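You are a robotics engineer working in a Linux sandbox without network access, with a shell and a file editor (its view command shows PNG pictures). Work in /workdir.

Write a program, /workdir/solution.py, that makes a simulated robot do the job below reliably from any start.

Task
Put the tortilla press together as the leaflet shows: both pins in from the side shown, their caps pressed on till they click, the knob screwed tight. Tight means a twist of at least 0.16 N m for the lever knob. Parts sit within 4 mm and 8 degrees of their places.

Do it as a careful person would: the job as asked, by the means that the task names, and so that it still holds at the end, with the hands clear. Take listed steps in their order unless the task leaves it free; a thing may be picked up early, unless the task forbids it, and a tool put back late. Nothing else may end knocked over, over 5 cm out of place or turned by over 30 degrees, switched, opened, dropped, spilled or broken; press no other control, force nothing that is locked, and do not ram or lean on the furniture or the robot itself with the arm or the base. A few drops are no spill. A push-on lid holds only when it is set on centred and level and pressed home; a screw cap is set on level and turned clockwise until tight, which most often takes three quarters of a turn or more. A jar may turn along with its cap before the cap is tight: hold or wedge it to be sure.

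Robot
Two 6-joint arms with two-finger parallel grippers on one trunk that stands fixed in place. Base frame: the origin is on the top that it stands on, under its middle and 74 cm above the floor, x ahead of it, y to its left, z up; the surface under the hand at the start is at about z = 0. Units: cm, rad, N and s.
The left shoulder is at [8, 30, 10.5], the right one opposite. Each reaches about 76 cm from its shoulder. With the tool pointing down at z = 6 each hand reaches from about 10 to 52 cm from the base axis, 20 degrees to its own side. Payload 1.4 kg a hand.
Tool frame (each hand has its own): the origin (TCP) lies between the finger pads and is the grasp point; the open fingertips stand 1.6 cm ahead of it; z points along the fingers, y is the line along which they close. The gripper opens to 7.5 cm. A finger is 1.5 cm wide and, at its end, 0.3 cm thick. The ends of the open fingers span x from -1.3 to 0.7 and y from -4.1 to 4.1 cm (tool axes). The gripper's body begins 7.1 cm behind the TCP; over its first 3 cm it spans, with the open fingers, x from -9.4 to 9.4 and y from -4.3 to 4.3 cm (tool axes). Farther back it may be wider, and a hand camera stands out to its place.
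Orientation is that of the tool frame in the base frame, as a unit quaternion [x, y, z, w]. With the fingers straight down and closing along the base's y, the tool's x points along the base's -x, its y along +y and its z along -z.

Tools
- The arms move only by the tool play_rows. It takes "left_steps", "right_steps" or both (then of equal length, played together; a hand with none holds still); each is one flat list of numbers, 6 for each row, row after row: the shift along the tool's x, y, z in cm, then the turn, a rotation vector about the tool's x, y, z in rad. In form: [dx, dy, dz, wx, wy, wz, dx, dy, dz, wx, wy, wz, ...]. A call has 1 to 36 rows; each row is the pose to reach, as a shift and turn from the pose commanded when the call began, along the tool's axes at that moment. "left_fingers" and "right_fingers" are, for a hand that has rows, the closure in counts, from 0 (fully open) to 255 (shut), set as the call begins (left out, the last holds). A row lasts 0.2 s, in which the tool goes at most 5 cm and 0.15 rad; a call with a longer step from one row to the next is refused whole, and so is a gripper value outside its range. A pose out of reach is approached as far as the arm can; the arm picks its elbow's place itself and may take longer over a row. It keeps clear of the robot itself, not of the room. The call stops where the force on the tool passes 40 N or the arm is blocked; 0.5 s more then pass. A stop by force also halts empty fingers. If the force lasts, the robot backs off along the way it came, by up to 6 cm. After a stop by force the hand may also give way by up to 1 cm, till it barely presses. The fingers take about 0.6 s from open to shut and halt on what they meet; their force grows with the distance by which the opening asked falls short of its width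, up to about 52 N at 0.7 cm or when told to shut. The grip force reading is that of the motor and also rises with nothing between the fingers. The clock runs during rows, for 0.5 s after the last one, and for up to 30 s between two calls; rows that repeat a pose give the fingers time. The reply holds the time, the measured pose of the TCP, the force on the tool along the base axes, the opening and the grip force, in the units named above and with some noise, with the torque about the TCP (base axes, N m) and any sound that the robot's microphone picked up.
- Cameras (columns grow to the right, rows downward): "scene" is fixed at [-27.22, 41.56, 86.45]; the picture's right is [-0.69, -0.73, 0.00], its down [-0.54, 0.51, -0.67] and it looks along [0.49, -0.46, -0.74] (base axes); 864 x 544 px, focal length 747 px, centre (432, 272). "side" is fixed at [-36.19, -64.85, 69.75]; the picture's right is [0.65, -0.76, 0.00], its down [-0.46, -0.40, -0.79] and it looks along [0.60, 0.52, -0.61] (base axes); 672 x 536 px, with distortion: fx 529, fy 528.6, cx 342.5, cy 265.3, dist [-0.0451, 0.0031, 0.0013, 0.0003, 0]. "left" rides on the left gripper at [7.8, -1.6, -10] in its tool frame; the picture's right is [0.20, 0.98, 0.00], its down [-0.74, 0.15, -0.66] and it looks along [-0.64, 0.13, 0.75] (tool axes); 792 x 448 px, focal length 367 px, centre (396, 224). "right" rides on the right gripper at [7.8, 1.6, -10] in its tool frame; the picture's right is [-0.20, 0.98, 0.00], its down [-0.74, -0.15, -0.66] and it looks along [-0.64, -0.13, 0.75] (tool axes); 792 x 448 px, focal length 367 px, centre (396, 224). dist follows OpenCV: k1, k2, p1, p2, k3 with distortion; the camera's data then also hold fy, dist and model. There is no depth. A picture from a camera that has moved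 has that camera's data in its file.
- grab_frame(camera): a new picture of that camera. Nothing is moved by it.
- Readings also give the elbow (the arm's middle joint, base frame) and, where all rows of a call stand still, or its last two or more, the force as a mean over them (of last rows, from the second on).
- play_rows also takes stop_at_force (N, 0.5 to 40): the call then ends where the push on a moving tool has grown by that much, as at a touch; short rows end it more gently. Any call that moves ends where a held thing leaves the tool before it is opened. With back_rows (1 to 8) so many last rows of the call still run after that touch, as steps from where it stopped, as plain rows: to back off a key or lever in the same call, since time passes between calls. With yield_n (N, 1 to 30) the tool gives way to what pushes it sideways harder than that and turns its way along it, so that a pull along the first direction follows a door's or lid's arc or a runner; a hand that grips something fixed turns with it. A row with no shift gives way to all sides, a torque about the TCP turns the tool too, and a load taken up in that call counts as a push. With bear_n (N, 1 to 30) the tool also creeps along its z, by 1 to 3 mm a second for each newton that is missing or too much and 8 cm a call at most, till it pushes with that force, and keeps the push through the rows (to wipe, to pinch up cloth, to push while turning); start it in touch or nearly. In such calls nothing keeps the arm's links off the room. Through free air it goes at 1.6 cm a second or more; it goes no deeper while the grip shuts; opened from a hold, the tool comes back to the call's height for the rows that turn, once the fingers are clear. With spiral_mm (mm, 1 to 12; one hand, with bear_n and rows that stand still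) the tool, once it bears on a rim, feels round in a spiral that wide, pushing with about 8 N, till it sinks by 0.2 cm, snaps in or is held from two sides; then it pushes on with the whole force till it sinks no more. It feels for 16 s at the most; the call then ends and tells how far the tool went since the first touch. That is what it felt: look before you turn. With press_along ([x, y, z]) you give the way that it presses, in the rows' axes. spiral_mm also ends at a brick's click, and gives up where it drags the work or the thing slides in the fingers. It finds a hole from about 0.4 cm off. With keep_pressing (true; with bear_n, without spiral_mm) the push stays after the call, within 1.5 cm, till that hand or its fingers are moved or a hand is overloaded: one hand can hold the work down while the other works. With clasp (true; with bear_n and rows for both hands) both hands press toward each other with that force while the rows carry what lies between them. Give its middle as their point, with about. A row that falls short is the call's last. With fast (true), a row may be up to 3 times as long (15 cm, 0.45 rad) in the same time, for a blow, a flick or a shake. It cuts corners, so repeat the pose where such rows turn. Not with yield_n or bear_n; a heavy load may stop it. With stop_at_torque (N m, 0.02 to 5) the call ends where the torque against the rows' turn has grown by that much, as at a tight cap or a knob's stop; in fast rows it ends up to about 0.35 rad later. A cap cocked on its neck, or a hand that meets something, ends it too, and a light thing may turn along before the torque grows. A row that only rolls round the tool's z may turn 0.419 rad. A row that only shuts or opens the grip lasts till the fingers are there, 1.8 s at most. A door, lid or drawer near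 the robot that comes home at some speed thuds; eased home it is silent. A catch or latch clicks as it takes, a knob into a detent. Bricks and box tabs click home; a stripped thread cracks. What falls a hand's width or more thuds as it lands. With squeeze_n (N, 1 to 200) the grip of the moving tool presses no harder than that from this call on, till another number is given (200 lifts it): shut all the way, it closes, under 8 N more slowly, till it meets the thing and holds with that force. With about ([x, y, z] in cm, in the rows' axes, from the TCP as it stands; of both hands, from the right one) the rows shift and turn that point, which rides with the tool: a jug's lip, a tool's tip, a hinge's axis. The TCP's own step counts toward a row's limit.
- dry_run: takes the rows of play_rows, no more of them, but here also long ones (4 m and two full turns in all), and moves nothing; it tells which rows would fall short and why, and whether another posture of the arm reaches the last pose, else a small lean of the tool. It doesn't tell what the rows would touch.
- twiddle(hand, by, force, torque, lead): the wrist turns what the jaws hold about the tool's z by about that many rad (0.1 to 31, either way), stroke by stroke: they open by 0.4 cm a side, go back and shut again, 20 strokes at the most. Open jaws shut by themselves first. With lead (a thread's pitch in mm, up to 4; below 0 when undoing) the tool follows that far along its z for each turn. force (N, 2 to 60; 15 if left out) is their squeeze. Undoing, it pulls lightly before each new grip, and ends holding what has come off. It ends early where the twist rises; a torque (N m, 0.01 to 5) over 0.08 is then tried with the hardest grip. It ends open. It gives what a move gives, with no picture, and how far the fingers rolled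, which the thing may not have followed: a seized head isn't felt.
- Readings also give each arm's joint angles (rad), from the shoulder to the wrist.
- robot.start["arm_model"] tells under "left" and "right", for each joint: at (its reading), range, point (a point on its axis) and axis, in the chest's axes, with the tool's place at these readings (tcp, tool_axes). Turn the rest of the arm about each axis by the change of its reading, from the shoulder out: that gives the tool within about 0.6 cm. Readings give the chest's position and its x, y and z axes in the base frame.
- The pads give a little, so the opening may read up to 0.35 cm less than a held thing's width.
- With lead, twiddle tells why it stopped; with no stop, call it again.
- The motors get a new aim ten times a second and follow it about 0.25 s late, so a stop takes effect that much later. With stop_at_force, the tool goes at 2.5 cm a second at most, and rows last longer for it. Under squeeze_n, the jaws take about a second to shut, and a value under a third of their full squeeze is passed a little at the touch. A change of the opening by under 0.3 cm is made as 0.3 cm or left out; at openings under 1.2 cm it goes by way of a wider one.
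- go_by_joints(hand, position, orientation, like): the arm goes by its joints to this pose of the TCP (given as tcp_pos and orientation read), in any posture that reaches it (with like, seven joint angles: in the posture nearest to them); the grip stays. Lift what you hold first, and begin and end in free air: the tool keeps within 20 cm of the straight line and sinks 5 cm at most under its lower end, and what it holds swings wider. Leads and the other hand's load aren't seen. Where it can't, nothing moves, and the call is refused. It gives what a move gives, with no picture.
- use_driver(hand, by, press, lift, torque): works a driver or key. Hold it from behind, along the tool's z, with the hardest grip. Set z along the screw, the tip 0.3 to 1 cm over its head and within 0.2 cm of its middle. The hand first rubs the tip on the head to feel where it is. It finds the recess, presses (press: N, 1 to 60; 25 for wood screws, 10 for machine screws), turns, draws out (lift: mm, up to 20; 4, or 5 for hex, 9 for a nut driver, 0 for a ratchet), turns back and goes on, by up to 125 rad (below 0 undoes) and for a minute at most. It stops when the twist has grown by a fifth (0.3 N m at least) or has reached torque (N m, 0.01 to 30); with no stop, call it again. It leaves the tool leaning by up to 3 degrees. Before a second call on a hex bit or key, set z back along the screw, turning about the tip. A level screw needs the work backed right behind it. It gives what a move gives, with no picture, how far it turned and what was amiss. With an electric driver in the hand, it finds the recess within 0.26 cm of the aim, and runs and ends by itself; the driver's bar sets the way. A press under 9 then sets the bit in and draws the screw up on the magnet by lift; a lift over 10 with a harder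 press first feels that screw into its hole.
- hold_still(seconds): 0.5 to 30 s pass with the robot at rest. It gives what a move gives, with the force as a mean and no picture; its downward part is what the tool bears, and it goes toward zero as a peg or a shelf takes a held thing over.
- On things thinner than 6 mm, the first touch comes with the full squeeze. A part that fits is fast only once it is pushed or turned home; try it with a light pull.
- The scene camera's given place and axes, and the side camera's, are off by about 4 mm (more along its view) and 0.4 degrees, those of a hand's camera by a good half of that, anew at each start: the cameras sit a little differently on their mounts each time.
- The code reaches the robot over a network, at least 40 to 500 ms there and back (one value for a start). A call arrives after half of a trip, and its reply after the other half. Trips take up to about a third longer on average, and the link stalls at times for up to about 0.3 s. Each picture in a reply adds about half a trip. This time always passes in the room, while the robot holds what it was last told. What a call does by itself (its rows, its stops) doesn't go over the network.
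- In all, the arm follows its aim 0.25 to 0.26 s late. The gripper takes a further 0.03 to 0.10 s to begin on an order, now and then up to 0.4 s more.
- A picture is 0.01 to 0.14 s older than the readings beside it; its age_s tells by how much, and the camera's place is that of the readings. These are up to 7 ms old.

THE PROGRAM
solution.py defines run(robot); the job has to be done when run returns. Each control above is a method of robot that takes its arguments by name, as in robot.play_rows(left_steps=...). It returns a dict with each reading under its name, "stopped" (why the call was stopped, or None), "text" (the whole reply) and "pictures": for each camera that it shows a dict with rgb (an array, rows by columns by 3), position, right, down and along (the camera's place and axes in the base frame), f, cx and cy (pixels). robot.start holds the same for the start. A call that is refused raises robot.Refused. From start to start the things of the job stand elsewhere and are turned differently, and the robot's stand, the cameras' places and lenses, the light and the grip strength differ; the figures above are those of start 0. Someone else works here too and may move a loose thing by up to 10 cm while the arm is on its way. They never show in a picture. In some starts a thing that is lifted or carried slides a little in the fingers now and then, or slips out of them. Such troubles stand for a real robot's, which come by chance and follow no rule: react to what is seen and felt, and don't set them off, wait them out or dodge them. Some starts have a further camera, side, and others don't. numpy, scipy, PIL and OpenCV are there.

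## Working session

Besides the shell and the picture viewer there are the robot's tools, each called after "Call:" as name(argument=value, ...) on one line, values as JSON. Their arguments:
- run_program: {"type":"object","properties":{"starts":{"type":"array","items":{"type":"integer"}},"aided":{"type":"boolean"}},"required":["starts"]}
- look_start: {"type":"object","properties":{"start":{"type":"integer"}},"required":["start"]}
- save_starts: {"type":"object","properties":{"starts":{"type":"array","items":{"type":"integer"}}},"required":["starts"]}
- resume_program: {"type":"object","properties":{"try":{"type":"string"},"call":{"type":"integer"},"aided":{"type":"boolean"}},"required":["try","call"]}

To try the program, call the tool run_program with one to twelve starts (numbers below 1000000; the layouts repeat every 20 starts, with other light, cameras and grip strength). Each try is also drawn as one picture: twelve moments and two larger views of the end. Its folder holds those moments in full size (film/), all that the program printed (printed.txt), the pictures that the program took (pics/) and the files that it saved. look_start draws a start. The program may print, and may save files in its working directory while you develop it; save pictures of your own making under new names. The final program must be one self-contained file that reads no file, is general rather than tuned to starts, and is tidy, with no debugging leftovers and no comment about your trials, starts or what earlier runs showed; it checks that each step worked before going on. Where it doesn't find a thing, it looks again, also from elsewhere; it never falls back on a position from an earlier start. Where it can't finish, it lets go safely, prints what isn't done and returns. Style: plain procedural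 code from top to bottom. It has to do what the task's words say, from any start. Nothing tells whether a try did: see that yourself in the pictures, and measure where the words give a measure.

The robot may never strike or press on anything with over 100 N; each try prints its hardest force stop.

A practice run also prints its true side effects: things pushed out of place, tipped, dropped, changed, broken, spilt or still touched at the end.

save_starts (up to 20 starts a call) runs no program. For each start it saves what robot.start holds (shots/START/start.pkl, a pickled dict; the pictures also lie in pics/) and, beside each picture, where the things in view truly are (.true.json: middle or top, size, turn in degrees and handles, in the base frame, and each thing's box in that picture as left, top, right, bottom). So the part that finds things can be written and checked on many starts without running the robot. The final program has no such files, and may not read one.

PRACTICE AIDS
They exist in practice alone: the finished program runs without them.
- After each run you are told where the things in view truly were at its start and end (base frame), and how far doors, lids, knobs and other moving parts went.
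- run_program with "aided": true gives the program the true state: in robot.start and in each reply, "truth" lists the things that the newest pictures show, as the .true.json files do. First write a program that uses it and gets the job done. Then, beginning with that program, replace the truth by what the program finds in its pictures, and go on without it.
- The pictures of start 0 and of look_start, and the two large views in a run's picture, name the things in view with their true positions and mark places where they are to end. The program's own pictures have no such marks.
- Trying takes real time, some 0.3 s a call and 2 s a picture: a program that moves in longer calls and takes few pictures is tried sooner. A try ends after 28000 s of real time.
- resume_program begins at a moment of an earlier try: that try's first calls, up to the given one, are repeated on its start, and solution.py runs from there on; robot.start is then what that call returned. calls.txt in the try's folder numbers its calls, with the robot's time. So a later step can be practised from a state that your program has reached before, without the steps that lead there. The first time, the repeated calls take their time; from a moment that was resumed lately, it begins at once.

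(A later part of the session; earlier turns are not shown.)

Call:
run_program(starts=[123,128,19,122,135,136,138,127], aided=true)

```text
start 123: the program ran to its end; ended at 1221 s after 516 calls; force stops 0; side effects: none; picture: runs/020_start123/film.png
truly, at the start (base frame, cm): press base middle [24.2, -0.5, 3.9], turned -77.0 degrees; upper press plate middle [40.3, 31.5, 2.0], turned -90.0 degrees; press lever middle [34.6, -23.0, 1.9], turned -87.0 degrees; hinge pin middle [40.2, -34.1, 1.3], turned -99.0 degrees; hinge pin middle [46.2, -33.8, 1.3], turned -99.0 degrees; lever knob middle [23.8, -36.6, 2.3], turned 94.0 degrees; pin cap middle [24.2, 28.5, 1.3], turned 172.0 degrees; pin cap middle [24.2, 22.0, 1.3], turned 172.0 degrees; blue plate tray middle [36.2, 29.5, 0.8], turned -90.0 degrees; blue lever tray middle [35.5, -29.9, 0.8], turned -87.0 degrees; yellow t-shirt middle [34.8, -58.0, 3.9], its own corners (two of the hem, then the upper outer ends) [[34.1, -62.9, 0.6], [35.8, -58.4, 0.5], [42.9, -52.7, 0.5], [24.2, -59.7, 0.5]], the middle of its top edge [33.8, -53.8, 1.1], 18% lying open; pink washing basket middle [34.2, 58.0, 3.5], turned -90.0 degrees; teal t-shirt middle [33.9, 58.7, 4.0], its own corners (two of the hem, then the upper outer ends) [[34.1, 50.9, 0.5], [33.9, 57.4, 0.5], [43.0, 63.5, 0.5], [26.0, 52.9, 0.5]], the middle of its top edge [35.5, 66.0, 1.6], 18% lying open; blue washing basket middle [34.2, -58.0, 3.5], turned -90.0 degrees; orange napkin middle [58.6, 58.0, 2.0], its own corners [[50.4, 63.6, 0.5], [53.0, 50.0, 0.5], [64.2, 49.1, 2.7], [67.5, 66.1, 2.2]], 31% lying open; white linen basket middle [58.9, 58.0, 2.3], turned -90.0 degrees
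truly, at the end (base frame, cm): press base middle [27.2, -0.1, 3.9], turned -90.0 degrees; upper press plate middle [25.7, 0.0, 4.0], turned -91.0 degrees; press lever middle [26.1, -0.1, 7.1], turned -90.0 degrees; hinge pin middle [37.5, -0.2, 6.6], turned -176.0 degrees; lever knob middle [15.3, -0.1, 9.4], turned -148.0 degrees; pin cap middle [17.0, 3.7, 3.3], turned 0.0 degrees; pin cap middle [37.5, 3.6, 6.6], turned -1.0 degrees; blue lever tray middle [35.5, -29.9, 0.8], turned -87.0 degrees; blue plate tray middle [36.2, 29.5, 0.8], turned -90.0 degrees; yellow t-shirt middle [34.8, -58.0, 3.9], its own corners (two of the hem, then the upper outer ends) [[34.1, -62.9, 0.6], [35.8, -58.4, 0.5], [42.9, -52.7, 0.5], [24.2, -59.7, 0.5]], the middle of its top edge [33.8, -53.8, 1.1], 18% lying open; teal t-shirt middle [33.9, 58.7, 4.0], its own corners (two of the hem, then the upper outer ends) [[34.1, 50.9, 0.5], [33.9, 57.4, 0.5], [43.0, 63.5, 0.5], [26.0, 52.9, 0.5]], the middle of its top edge [35.5, 66.0, 1.6], 18% lying open; pink washing basket middle [34.2, 58.0, 3.5], turned -90.0 degrees; blue washing basket middle [34.2, -58.0, 3.5], turned -90.0 degrees; orange napkin middle [58.6, 58.0, 2.0], its own corners [[50.4, 63.6, 0.5], [53.0, 50.0, 0.5], [64.2, 49.1, 2.7], [67.5, 66.1, 2.2]], 31% lying open; green dish towel middle [58.8, -58.4, 2.2], its own corners [[67.5, -51.9, 0.5], [50.7, -49.2, 0.5], [50.3, -63.8, 0.5], [67.5, -66.2, 0.5]], 25% lying open; grey linen basket middle [58.9, -58.0, 2.3], turned -90.0 degrees
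The press is put together.

start 128: the program ran to its end; ended at 1417 s after 544 calls; force stops 0; side effects: none; picture: runs/020_start128/film.png
truly, at the start (base frame, cm): press base middle [22.0, -7.3, 3.9], turned -114.0 degrees; upper press plate middle [44.0, 28.4, 2.0], turned -9.0 degrees; press lever middle [35.1, -29.4, 1.9], turned -90.0 degrees; hinge pin middle [40.0, -40.9, 1.3], turned -102.0 degrees; hinge pin middle [46.0, -40.9, 1.3], turned -102.0 degrees; lever knob middle [20.2, -47.3, 2.3], turned -85.0 degrees; pin cap middle [24.2, 23.5, 1.3], turned 171.0 degrees; pin cap middle [24.2, 17.0, 1.3], turned 171.0 degrees; blue plate tray middle [36.2, 24.5, 0.8], turned -90.0 degrees; blue lever tray middle [35.5, -36.4, 0.8], turned -90.0 degrees; teal t-shirt middle [33.9, 53.7, 4.0], its own corners (two of the hem, then the upper outer ends) [[34.1, 45.9, 0.5], [33.9, 52.4, 0.5], [43.0, 58.5, 0.5], [26.0, 47.9, 0.5]], the middle of its top edge [35.5, 61.0, 1.6], 18% lying open; pink washing basket middle [34.2, 53.0, 3.5], turned -90.0 degrees; orange napkin middle [58.6, 53.0, 2.0], its own corners [[50.4, 58.6, 0.5], [53.0, 45.0, 0.5], [64.2, 44.1, 2.7], [67.5, 61.1, 2.2]], 31% lying open; white linen basket middle [58.9, 53.0, 2.3], turned -90.0 degrees; press leaflet middle [63.9, -6.3, 13.3], turned -90.0 degrees; yellow t-shirt middle [34.8, -63.0, 3.9], its own corners (two of the hem, then the upper outer ends) [[34.1, -67.9, 0.6], [35.8, -63.4, 0.5], [42.9, -57.7, 0.5], [24.2, -64.7, 0.5]], the middle of its top edge [33.8, -58.8, 1.1], 18% lying open
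truly, at the end (base frame, cm): press base middle [26.9, -2.8, 3.9], turned -88.0 degrees; upper press plate middle [25.4, -2.9, 4.0], turned -88.0 degrees; press lever middle [25.7, -2.9, 7.1], turned -87.0 degrees; hinge pin middle [37.1, -2.5, 6.6], turned 1.0 degrees; hinge pin middle [16.6, -3.3, 3.3], turned 2.0 degrees; lever knob middle [14.9, -3.5, 9.4], turned 62.0 degrees; pin cap middle [16.4, 0.5, 3.3], turned 2.0 degrees; pin cap middle [36.9, 1.2, 6.6], turned -4.0 degrees; blue lever tray middle [35.5, -36.4, 0.8], turned -90.0 degrees; blue plate tray middle [36.2, 24.5, 0.8], turned -90.0 degrees; teal t-shirt middle [33.9, 53.7, 4.0], its own corners (two of the hem, then the upper outer ends) [[34.1, 45.9, 0.5], [33.9, 52.4, 0.5], [43.0, 58.5, 0.5], [26.0, 47.9, 0.5]], the middle of its top edge [35.5, 61.0, 1.6], 18% lying open; pink washing basket middle [34.2, 53.0, 3.5], turned -90.0 degrees; yellow t-shirt middle [34.8, -63.0, 3.9], its own corners (two of the hem, then the upper outer ends) [[34.1, -67.9, 0.6], [35.8, -63.4, 0.5], [42.9, -57.7, 0.5], [24.2, -64.7, 0.5]], the middle of its top edge [33.8, -58.8, 1.1], 18% lying open; blue washing basket middle [34.2, -63.0, 3.5], turned -90.0 degrees; orange napkin middle [58.6, 53.0, 2.0], its own corners [[50.4, 58.6, 0.5], [53.0, 45.0, 0.5], [64.2, 44.1, 2.7], [67.5, 61.1, 2.2]], 31% lying open; white linen basket middle [58.9, 53.0, 2.3], turned -90.0 degrees
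Trouble (fit the second pin): the fingers met something at the pin
The press is put together.

start 19: the program ran to its end; ended at 1383 s after 540 calls; force stops 0; side effects: none; picture: runs/020_start19/film.png
truly, at the start (base frame, cm): press base middle [37.6, -0.1, 3.9], turned -56.0 degrees; upper press plate middle [40.3, 31.5, 2.0], turned -90.0 degrees; press lever middle [34.8, -23.5, 1.9], turned -88.0 degrees; hinge pin middle [40.1, -34.8, 1.3], turned -100.0 degrees; hinge pin middle [46.1, -34.6, 1.3], turned -99.0 degrees; lever knob middle [19.9, -36.4, 2.3], turned 82.0 degrees; pin cap middle [24.2, 28.5, 1.3], turned 172.0 degrees; pin cap middle [24.2, 22.0, 1.3], turned 172.0 degrees; blue plate tray middle [36.2, 29.5, 0.8], turned -90.0 degrees; blue lever tray middle [35.4, -30.5, 0.8], turned -88.0 degrees; yellow t-shirt middle [34.8, -58.0, 3.9], its own corners (two of the hem, then the upper outer ends) [[34.1, -62.9, 0.6], [35.8, -58.4, 0.5], [42.9, -52.7, 0.5], [24.2, -59.7, 0.5]], the middle of its top edge [33.8, -53.8, 1.1], 18% lying open; pink washing basket middle [34.2, 58.0, 3.5], turned -90.0 degrees; teal t-shirt middle [33.9, 58.7, 4.0], its own corners (two of the hem, then the upper outer ends) [[34.1, 50.9, 0.5], [33.9, 57.4, 0.5], [43.0, 63.5, 0.5], [26.0, 52.9, 0.5]], the middle of its top edge [35.5, 66.0, 1.6], 18% lying open; blue washing basket middle [34.2, -58.0, 3.5], turned -90.0 degrees; orange napkin middle [58.6, 58.0, 2.0], its own corners [[50.4, 63.6, 0.5], [53.0, 50.0, 0.5], [64.2, 49.1, 2.7], [67.5, 66.1, 2.2]], 31% lying open; white linen basket middle [58.9, 58.0, 2.3], turned -90.0 degrees
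truly, at the end (base frame, cm): press base middle [28.1, -2.5, 3.9], turned -92.0 degrees; upper press plate middle [26.6, -2.4, 4.0], turned -92.0 degrees; press lever middle [27.0, -2.4, 7.1], turned -92.0 degrees; hinge pin middle [38.4, -2.9, 6.5], turned 178.0 degrees; lever knob middle [16.2, -2.0, 9.4], turned -168.0 degrees; pin cap middle [38.5, 0.9, 6.5], turned 178.0 degrees; pin cap middle [18.0, 1.5, 3.3], turned -2.0 degrees; blue lever tray middle [35.5, -30.5, 0.8], turned -88.0 degrees; blue plate tray middle [36.2, 29.5, 0.8], turned -90.0 degrees; yellow t-shirt middle [34.8, -58.0, 3.9], its own corners (two of the hem, then the upper outer ends) [[34.1, -62.9, 0.6], [35.8, -58.4, 0.5], [42.9, -52.7, 0.5], [24.2, -59.7, 0.5]], the middle of its top edge [33.8, -53.8, 1.1], 18% lying open; teal t-shirt middle [33.9, 58.7, 4.0], its own corners (two of the hem, then the upper outer ends) [[34.1, 50.9, 0.5], [33.9, 57.4, 0.5], [43.0, 63.5, 0.5], [26.0, 52.9, 0.5]], the middle of its top edge [35.5, 66.0, 1.6], 18% lying open; pink washing basket middle [34.2, 58.0, 3.5], turned -90.0 degrees; blue washing basket middle [34.2, -58.0, 3.5], turned -90.0 degrees; orange napkin middle [58.6, 58.0, 2.0], its own corners [[50.4, 63.6, 0.5], [53.0, 50.0, 0.5], [64.2, 49.1, 2.7], [67.5, 66.1, 2.2]], 31% lying open; green dish towel middle [58.8, -58.4, 2.2], its own corners [[67.5, -51.9, 0.5], [50.7, -49.2, 0.5], [50.3, -63.8, 0.5], [67.5, -66.2, 0.5]], 25% lying open; grey linen basket middle [58.9, -58.0, 2.3], turned -90.0 degrees
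Trouble (fit the plate): the plate slipped out of the left hand
The press is put together.

start 122: the program ran to its end; ended at 1453 s after 556 calls; force stops 0; side effects: none; picture: runs/020_start122/film.png
truly, at the start (base frame, cm): press base middle [24.9, 1.1, 3.9], turned -76.0 degrees; upper press plate middle [38.1, 29.5, 2.0], turned -138.0 degrees; press lever middle [34.8, -24.0, 1.9], turned -88.0 degrees; hinge pin middle [40.2, -35.3, 1.3], turned -100.0 degrees; hinge pin middle [46.2, -35.1, 1.3], turned -100.0 degrees; lever knob middle [21.7, -42.8, 2.3], turned 47.0 degrees; pin cap middle [22.7, 28.2, 1.3], turned 175.0 degrees; pin cap middle [23.1, 21.7, 1.3], turned 175.0 degrees; blue plate tray middle [34.6, 29.9, 0.8], turned -87.0 degrees; blue lever tray middle [35.5, -31.0, 0.8], turned -88.0 degrees; yellow t-shirt middle [34.8, -58.0, 3.9], its own corners (two of the hem, then the upper outer ends) [[34.1, -62.9, 0.6], [35.8, -58.4, 0.5], [42.9, -52.7, 0.5], [24.2, -59.7, 0.5]], the middle of its top edge [33.8, -53.8, 1.1], 18% lying open; pink washing basket middle [34.2, 58.0, 3.5], turned -90.0 degrees; teal t-shirt middle [33.9, 58.7, 4.0], its own corners (two of the hem, then the upper outer ends) [[34.1, 50.9, 0.5], [33.9, 57.4, 0.5], [43.0, 63.5, 0.5], [26.0, 52.9, 0.5]], the middle of its top edge [35.5, 66.0, 1.6], 18% lying open; blue washing basket middle [34.2, -58.0, 3.5], turned -90.0 degrees; orange napkin middle [58.6, 58.0, 2.0], its own corners [[50.4, 63.6, 0.5], [53.0, 50.0, 0.5], [64.2, 49.1, 2.7], [67.5, 66.1, 2.2]], 31% lying open; white linen basket middle [58.9, 58.0, 2.3], turned -90.0 degrees
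truly, at the end (base frame, cm): press base middle [28.5, -1.1, 3.9], turned -91.0 degrees; upper press plate middle [26.9, -1.2, 4.0], turned -91.0 degrees; press lever middle [27.3, -1.0, 7.1], turned -91.0 degrees; hinge pin middle [18.2, -1.0, 3.3], turned -1.0 degrees; hinge pin middle [38.7, -1.3, 6.6], turned -79.0 degrees; lever knob middle [16.5, -0.9, 9.4], turned 129.0 degrees; pin cap middle [18.2, 2.8, 3.3], turned -1.0 degrees; pin cap middle [38.8, 2.5, 6.6], turned -1.0 degrees; blue plate tray middle [34.6, 29.9, 0.8], turned -87.0 degrees; blue lever tray middle [35.5, -31.0, 0.8], turned -88.0 degrees; yellow t-shirt middle [34.8, -58.0, 3.9], its own corners (two of the hem, then the upper outer ends) [[34.1, -62.9, 0.6], [35.8, -58.4, 0.5], [42.9, -52.7, 0.5], [24.2, -59.7, 0.5]], the middle of its top edge [33.8, -53.8, 1.1], 18% lying open; teal t-shirt middle [33.9, 58.7, 4.0], its own corners (two of the hem, then the upper outer ends) [[34.1, 50.9, 0.5], [33.9, 57.4, 0.5], [43.0, 63.5, 0.5], [26.0, 52.9, 0.5]], the middle of its top edge [35.5, 66.0, 1.6], 18% lying open; pink washing basket middle [34.2, 58.0, 3.5], turned -90.0 degrees; blue washing basket middle [34.2, -58.0, 3.5], turned -90.0 degrees; orange napkin middle [58.6, 58.0, 2.0], its own corners [[50.4, 63.6, 0.5], [53.0, 50.0, 0.5], [64.2, 49.1, 2.7], [67.5, 66.1, 2.2]], 31% lying open; white linen basket middle [58.9, 58.0, 2.3], turned -90.0 degrees
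Trouble (fit the plate): the plate and the base were not seen together
The press is put together.

start 135: the program ran to its end; ended at 1350 s after 537 calls; force stops 0; side effects: none; picture: runs/020_start135/film.png
truly, at the start (base frame, cm): press base middle [37.6, 8.5, 3.9], turned 74.0 degrees; upper press plate middle [39.9, 42.1, 2.0], turned 178.0 degrees; press lever middle [34.8, -13.8, 1.9], turned -90.0 degrees; hinge pin middle [39.7, -25.3, 1.3], turned -102.0 degrees; hinge pin middle [45.7, -25.3, 1.3], turned -102.0 degrees; lever knob middle [23.0, -25.0, 2.3], turned 127.0 degrees; pin cap middle [24.2, 38.5, 1.3], turned 172.0 degrees; pin cap middle [24.2, 32.0, 1.3], turned 172.0 degrees; blue plate tray middle [36.2, 39.5, 0.8], turned -90.0 degrees; blue lever tray middle [35.2, -20.8, 0.8], turned -90.0 degrees; yellow t-shirt middle [34.8, -48.0, 3.9], its own corners (two of the hem, then the upper outer ends) [[34.1, -52.9, 0.6], [35.8, -48.4, 0.5], [42.9, -42.7, 0.5], [24.2, -49.7, 0.5]], the middle of its top edge [33.8, -43.8, 1.1], 18% lying open; blue washing basket middle [34.2, -48.0, 3.5], turned -90.0 degrees; green dish towel middle [58.8, -48.4, 2.2], its own corners [[67.5, -41.9, 0.5], [50.7, -39.2, 0.5], [50.3, -53.8, 0.5], [67.5, -56.2, 0.5]], 25% lying open; grey linen basket middle [58.9, -48.0, 2.3], turned -90.0 degrees; press leaflet middle [63.8, 10.0, 13.3], turned -90.0 degrees; pink washing basket middle [34.2, 68.0, 3.5], turned -90.0 degrees
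truly, at the end (base frame, cm): press base middle [27.8, 4.9, 3.9], turned -88.0 degrees; upper press plate middle [26.3, 4.9, 4.0], turned -89.0 degrees; press lever middle [26.6, 4.9, 7.1], turned -88.0 degrees; hinge pin middle [17.5, 4.5, 3.3], turned 2.0 degrees; hinge pin middle [38.1, 5.1, 6.6], turned -79.0 degrees; lever knob middle [15.8, 4.5, 9.4], turned -53.0 degrees; pin cap middle [17.4, 8.3, 3.3], turned -180.0 degrees; pin cap middle [37.9, 8.9, 6.6], turned 1.0 degrees; blue plate tray middle [36.2, 39.5, 0.8], turned -90.0 degrees; blue lever tray middle [35.2, -20.8, 0.8], turned -90.0 degrees; yellow t-shirt middle [34.8, -48.0, 3.9], its own corners (two of the hem, then the upper outer ends) [[34.1, -52.9, 0.6], [35.8, -48.4, 0.5], [42.9, -42.7, 0.5], [24.2, -49.7, 0.5]], the middle of its top edge [33.8, -43.8, 1.1], 18% lying open; blue washing basket middle [34.2, -48.0, 3.5], turned -90.0 degrees; green dish towel middle [58.8, -48.4, 2.2], its own corners [[67.5, -41.9, 0.5], [50.7, -39.2, 0.5], [50.3, -53.8, 0.5], [67.5, -56.2, 0.5]], 25% lying open; grey linen basket middle [58.9, -48.0, 2.3], turned -90.0 degrees; teal t-shirt middle [33.9, 68.7, 4.0], its own corners (two of the hem, then the upper outer ends) [[34.1, 60.9, 0.5], [33.9, 67.4, 0.5], [43.0, 73.5, 0.5], [26.0, 62.9, 0.5]], the middle of its top edge [35.5, 76.0, 1.6], 18% lying open; pink washing basket middle [34.2, 68.0, 3.5], turned -90.0 degrees
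The press is put together.

start 136: the program ran to its end; ended at 1142 s after 504 calls; force stops 0; side effects: none; picture: runs/020_start136/film.png
truly, at the start (base frame, cm): press base middle [23.7, 4.6, 3.9], turned 6.0 degrees; upper press plate middle [39.6, 39.3, 2.0], turned 61.0 degrees; press lever middle [34.7, -18.0, 1.9], turned -92.0 degrees; hinge pin middle [39.2, -29.6, 1.3], turned -104.0 degrees; hinge pin middle [45.2, -29.9, 1.3], turned -104.0 degrees; lever knob middle [21.2, -28.2, 2.3], turned -125.0 degrees; pin cap middle [24.2, 33.5, 1.3], turned 171.0 degrees; pin cap middle [24.2, 27.0, 1.3], turned 171.0 degrees; blue plate tray middle [36.2, 34.5, 0.8], turned -90.0 degrees; blue lever tray middle [34.8, -25.0, 0.8], turned -92.0 degrees; yellow t-shirt middle [34.8, -53.0, 3.9], its own corners (two of the hem, then the upper outer ends) [[34.1, -57.9, 0.6], [35.8, -53.4, 0.5], [42.9, -47.7, 0.5], [24.2, -54.7, 0.5]], the middle of its top edge [33.8, -48.8, 1.1], 18% lying open; blue washing basket middle [34.2, -53.0, 3.5], turned -90.0 degrees; green dish towel middle [58.8, -53.4, 2.2], its own corners [[67.5, -46.9, 0.5], [50.7, -44.2, 0.5], [50.3, -58.8, 0.5], [67.5, -61.2, 0.5]], 25% lying open; grey linen basket middle [58.9, -53.0, 2.3], turned -90.0 degrees; press leaflet middle [63.8, 5.0, 13.3], turned -90.0 degrees; pink washing basket middle [34.2, 63.0, 3.5], turned -90.0 degrees
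truly, at the end (base frame, cm): press base middle [30.0, 0.4, 3.9], turned -89.0 degrees; upper press plate middle [28.5, 0.4, 4.0], turned -89.0 degrees; press lever middle [28.9, 0.3, 7.1], turned -89.0 degrees; hinge pin middle [19.7, 0.1, 3.3], turned 1.0 degrees; hinge pin middle [40.3, 0.4, 6.5], turned -178.0 degrees; lever knob middle [18.0, 0.1, 9.4], turned 48.0 degrees; pin cap middle [19.7, 3.9, 3.3], turned 2.0 degrees; pin cap middle [40.2, 4.1, 6.6], turned -174.0 degrees; blue plate tray middle [36.2, 34.5, 0.8], turned -90.0 degrees; blue lever tray middle [34.8, -25.0, 0.8], turned -92.0 degrees; yellow t-shirt middle [34.8, -53.0, 3.9], its own corners (two of the hem, then the upper outer ends) [[34.1, -57.9, 0.6], [35.8, -53.4, 0.5], [42.9, -47.7, 0.5], [24.2, -54.7, 0.5]], the middle of its top edge [33.8, -48.8, 1.1], 18% lying open; blue washing basket middle [34.2, -53.0, 3.5], turned -90.0 degrees; teal t-shirt middle [33.9, 63.7, 4.0], its own corners (two of the hem, then the upper outer ends) [[34.1, 55.9, 0.5], [33.9, 62.4, 0.5], [43.0, 68.5, 0.5], [26.0, 57.9, 0.5]], the middle of its top edge [35.5, 71.0, 1.6], 18% lying open; pink washing basket middle [34.2, 63.0, 3.5], turned -90.0 degrees; green dish towel middle [58.8, -53.4, 2.2], its own corners [[67.5, -46.9, 0.5], [50.7, -44.2, 0.5], [50.3, -58.8, 0.5], [67.5, -61.2, 0.5]], 25% lying open; grey linen basket middle [58.9, -53.0, 2.3], turned -90.0 degrees
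The press is put together.

start 138: the program ran to its end; ended at 1295 s after 575 calls; force stops 0; side effects: none; picture: runs/020_start138/film.png
truly, at the start (base frame, cm): press base middle [38.4, 5.4, 3.9], turned -89.0 degrees; upper press plate middle [39.2, 29.1, 2.0], turned 98.0 degrees; press lever middle [35.0, -17.6, 1.9], turned -88.0 degrees; hinge pin middle [40.3, -28.9, 1.3], turned -100.0 degrees; hinge pin middle [46.3, -28.7, 1.3], turned -100.0 degrees; lever knob middle [20.2, -32.6, 2.3], turned -55.0 degrees; pin cap middle [24.2, 33.4, 1.3], turned 173.0 degrees; pin cap middle [24.2, 26.9, 1.3], turned 173.0 degrees; blue plate tray middle [36.2, 34.4, 0.8], turned -90.0 degrees; blue lever tray middle [35.7, -24.6, 0.8], turned -88.0 degrees; yellow t-shirt middle [34.8, -53.0, 3.9], its own corners (two of the hem, then the upper outer ends) [[34.1, -57.9, 0.6], [35.8, -53.4, 0.5], [42.9, -47.7, 0.5], [24.2, -54.7, 0.5]], the middle of its top edge [33.8, -48.8, 1.1], 18% lying open; blue washing basket middle [34.2, -53.0, 3.5], turned -90.0 degrees; green dish towel middle [58.8, -53.4, 2.2], its own corners [[67.5, -46.9, 0.5], [50.7, -44.2, 0.5], [50.3, -58.8, 0.5], [67.5, -61.2, 0.5]], 25% lying open; grey linen basket middle [58.9, -53.0, 2.3], turned -90.0 degrees; press leaflet middle [63.8, 5.0, 13.3], turned -90.0 degrees; pink washing basket middle [34.2, 63.0, 3.5], turned -90.0 degrees
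truly, at the end (base frame, cm): press base middle [28.5, 1.4, 3.9], turned -89.0 degrees; upper press plate middle [27.0, 1.3, 4.0], turned -89.0 degrees; press lever middle [27.5, 1.4, 7.1], turned -89.0 degrees; hinge pin middle [38.8, 1.4, 6.5], turned -179.0 degrees; lever knob middle [16.6, 1.2, 9.4], turned 150.0 degrees; pin cap middle [38.8, 5.2, 6.5], turned 1.0 degrees; pin cap middle [18.2, 5.0, 3.3], turned 1.0 degrees; blue plate tray middle [36.2, 34.4, 0.8], turned -90.0 degrees; blue lever tray middle [35.7, -24.6, 0.8], turned -88.0 degrees; yellow t-shirt middle [34.8, -53.0, 3.9], its own corners (two of the hem, then the upper outer ends) [[34.1, -57.9, 0.6], [35.8, -53.4, 0.5], [42.9, -47.7, 0.5], [24.2, -54.7, 0.5]], the middle of its top edge [33.8, -48.8, 1.1], 18% lying open; blue washing basket middle [34.2, -53.0, 3.5], turned -90.0 degrees; teal t-shirt middle [33.9, 63.7, 4.0], its own corners (two of the hem, then the upper outer ends) [[34.1, 55.9, 0.5], [33.9, 62.4, 0.5], [43.0, 68.5, 0.5], [26.0, 57.9, 0.5]], the middle of its top edge [35.5, 71.0, 1.6], 18% lying open; pink washing basket middle [34.2, 63.0, 3.5], turned -90.0 degrees; green dish towel middle [58.8, -53.4, 2.2], its own corners [[67.5, -46.9, 0.5], [50.7, -44.2, 0.5], [50.3, -58.8, 0.5], [67.5, -61.2, 0.5]], 25% lying open; grey linen basket middle [58.9, -53.0, 2.3], turned -90.0 degrees; press leaflet middle [63.8, 5.0, 13.3], turned -90.0 degrees
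Trouble (fit the lever): the lever was not where it had been seen
The press is put together.

start 127: the program ran to its end; ended at 1146 s after 500 calls; force stops 0; side effects: none; picture: runs/020_start127/film.png
truly, at the start (base frame, cm): press base middle [33.3, 1.0, 3.9], turned -117.0 degrees; upper press plate middle [40.5, 30.1, 2.0], turned -158.0 degrees; press lever middle [35.7, -22.5, 1.9], turned -90.0 degrees; hinge pin middle [40.7, -34.0, 1.3], turned -102.0 degrees; hinge pin middle [46.7, -34.0, 1.3], turned -102.0 degrees; lever knob middle [23.7, -34.5, 2.3], turned 18.0 degrees; pin cap middle [24.2, 28.5, 1.3], turned 172.0 degrees; pin cap middle [24.2, 22.0, 1.3], turned 172.0 degrees; blue plate tray middle [36.2, 29.5, 0.8], turned -90.0 degrees; blue lever tray middle [36.2, -29.5, 0.8], turned -90.0 degrees; yellow t-shirt middle [34.8, -58.0, 3.9], its own corners (two of the hem, then the upper outer ends) [[34.1, -62.9, 0.6], [35.8, -58.4, 0.5], [42.9, -52.7, 0.5], [24.2, -59.7, 0.5]], the middle of its top edge [33.8, -53.8, 1.1], 18% lying open; pink washing basket middle [34.2, 58.0, 3.5], turned -90.0 degrees; teal t-shirt middle [33.9, 58.7, 4.0], its own corners (two of the hem, then the upper outer ends) [[34.1, 50.9, 0.5], [33.9, 57.4, 0.5], [43.0, 63.5, 0.5], [26.0, 52.9, 0.5]], the middle of its top edge [35.5, 66.0, 1.6], 18% lying open; blue washing basket middle [34.2, -58.0, 3.5], turned -90.0 degrees; orange napkin middle [58.6, 58.0, 2.0], its own corners [[50.4, 63.6, 0.5], [53.0, 50.0, 0.5], [64.2, 49.1, 2.7], [67.5, 66.1, 2.2]], 31% lying open; white linen basket middle [58.9, 58.0, 2.3], turned -90.0 degrees
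truly, at the end (base frame, cm): press base middle [29.2, 1.9, 3.9], turned -88.0 degrees; upper press plate middle [27.7, 1.9, 4.0], turned -88.0 degrees; press lever middle [28.1, 1.9, 7.1], turned -87.0 degrees; hinge pin middle [39.4, 2.3, 6.5], turned -45.0 degrees; lever knob middle [17.2, 1.3, 9.4], turned 132.0 degrees; pin cap middle [18.7, 5.3, 3.3], turned 4.0 degrees; pin cap middle [39.3, 6.1, 6.6], turned 2.0 degrees; blue lever tray middle [36.2, -29.5, 0.8], turned -90.0 degrees; blue plate tray middle [36.2, 29.5, 0.8], turned -90.0 degrees; teal t-shirt middle [33.9, 58.7, 4.0], its own corners (two of the hem, then the upper outer ends) [[34.1, 50.9, 0.5], [33.9, 57.4, 0.5], [43.0, 63.5, 0.5], [26.0, 52.9, 0.5]], the middle of its top edge [35.5, 66.0, 1.6], 18% lying open; yellow t-shirt middle [34.8, -58.0, 3.9], its own corners (two of the hem, then the upper outer ends) [[34.1, -62.9, 0.6], [35.8, -58.4, 0.5], [42.9, -52.7, 0.5], [24.2, -59.7, 0.5]], the middle of its top edge [33.8, -53.8, 1.1], 18% lying open; pink washing basket middle [34.2, 58.0, 3.5], turned -90.0 degrees; blue washing basket middle [34.2, -58.0, 3.5], turned -90.0 degrees; orange napkin middle [58.6, 58.0, 2.0], its own corners [[50.4, 63.6, 0.5], [53.0, 50.0, 0.5], [64.2, 49.1, 2.7], [67.5, 66.1, 2.2]], 31% lying open; green dish towel middle [58.8, -58.4, 2.2], its own corners [[67.5, -51.9, 0.5], [50.7, -49.2, 0.5], [50.3, -63.8, 0.5], [67.5, -66.2, 0.5]], 25% lying open; white linen basket middle [58.9, 58.0, 2.3], turned -90.0 degrees
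The press is put together.
```

```bash
cd /workdir && ls && ls runs | tail -20 && wc -l src/*
```

```text
build.py
dev
pics
runs
shots
solution.py
src
start0
tmp
018_start111
018_start117
019_start117
019_start122
019_start123
019_start126
019_start128
019_start130
019_start132
019_start17
019_start19
019_start45
020_start122
020_start123
020_start127
020_start128
020_start135
020_start136
020_start138
020_start19
  270 src/a_geometry.py
  211 src/b_state.py
  409 src/c_vision.py
  365 src/d_motion.py
  336 src/e_handling.py
  534 src/f_steps.py
   62 src/z_run.py
 2187 total
```

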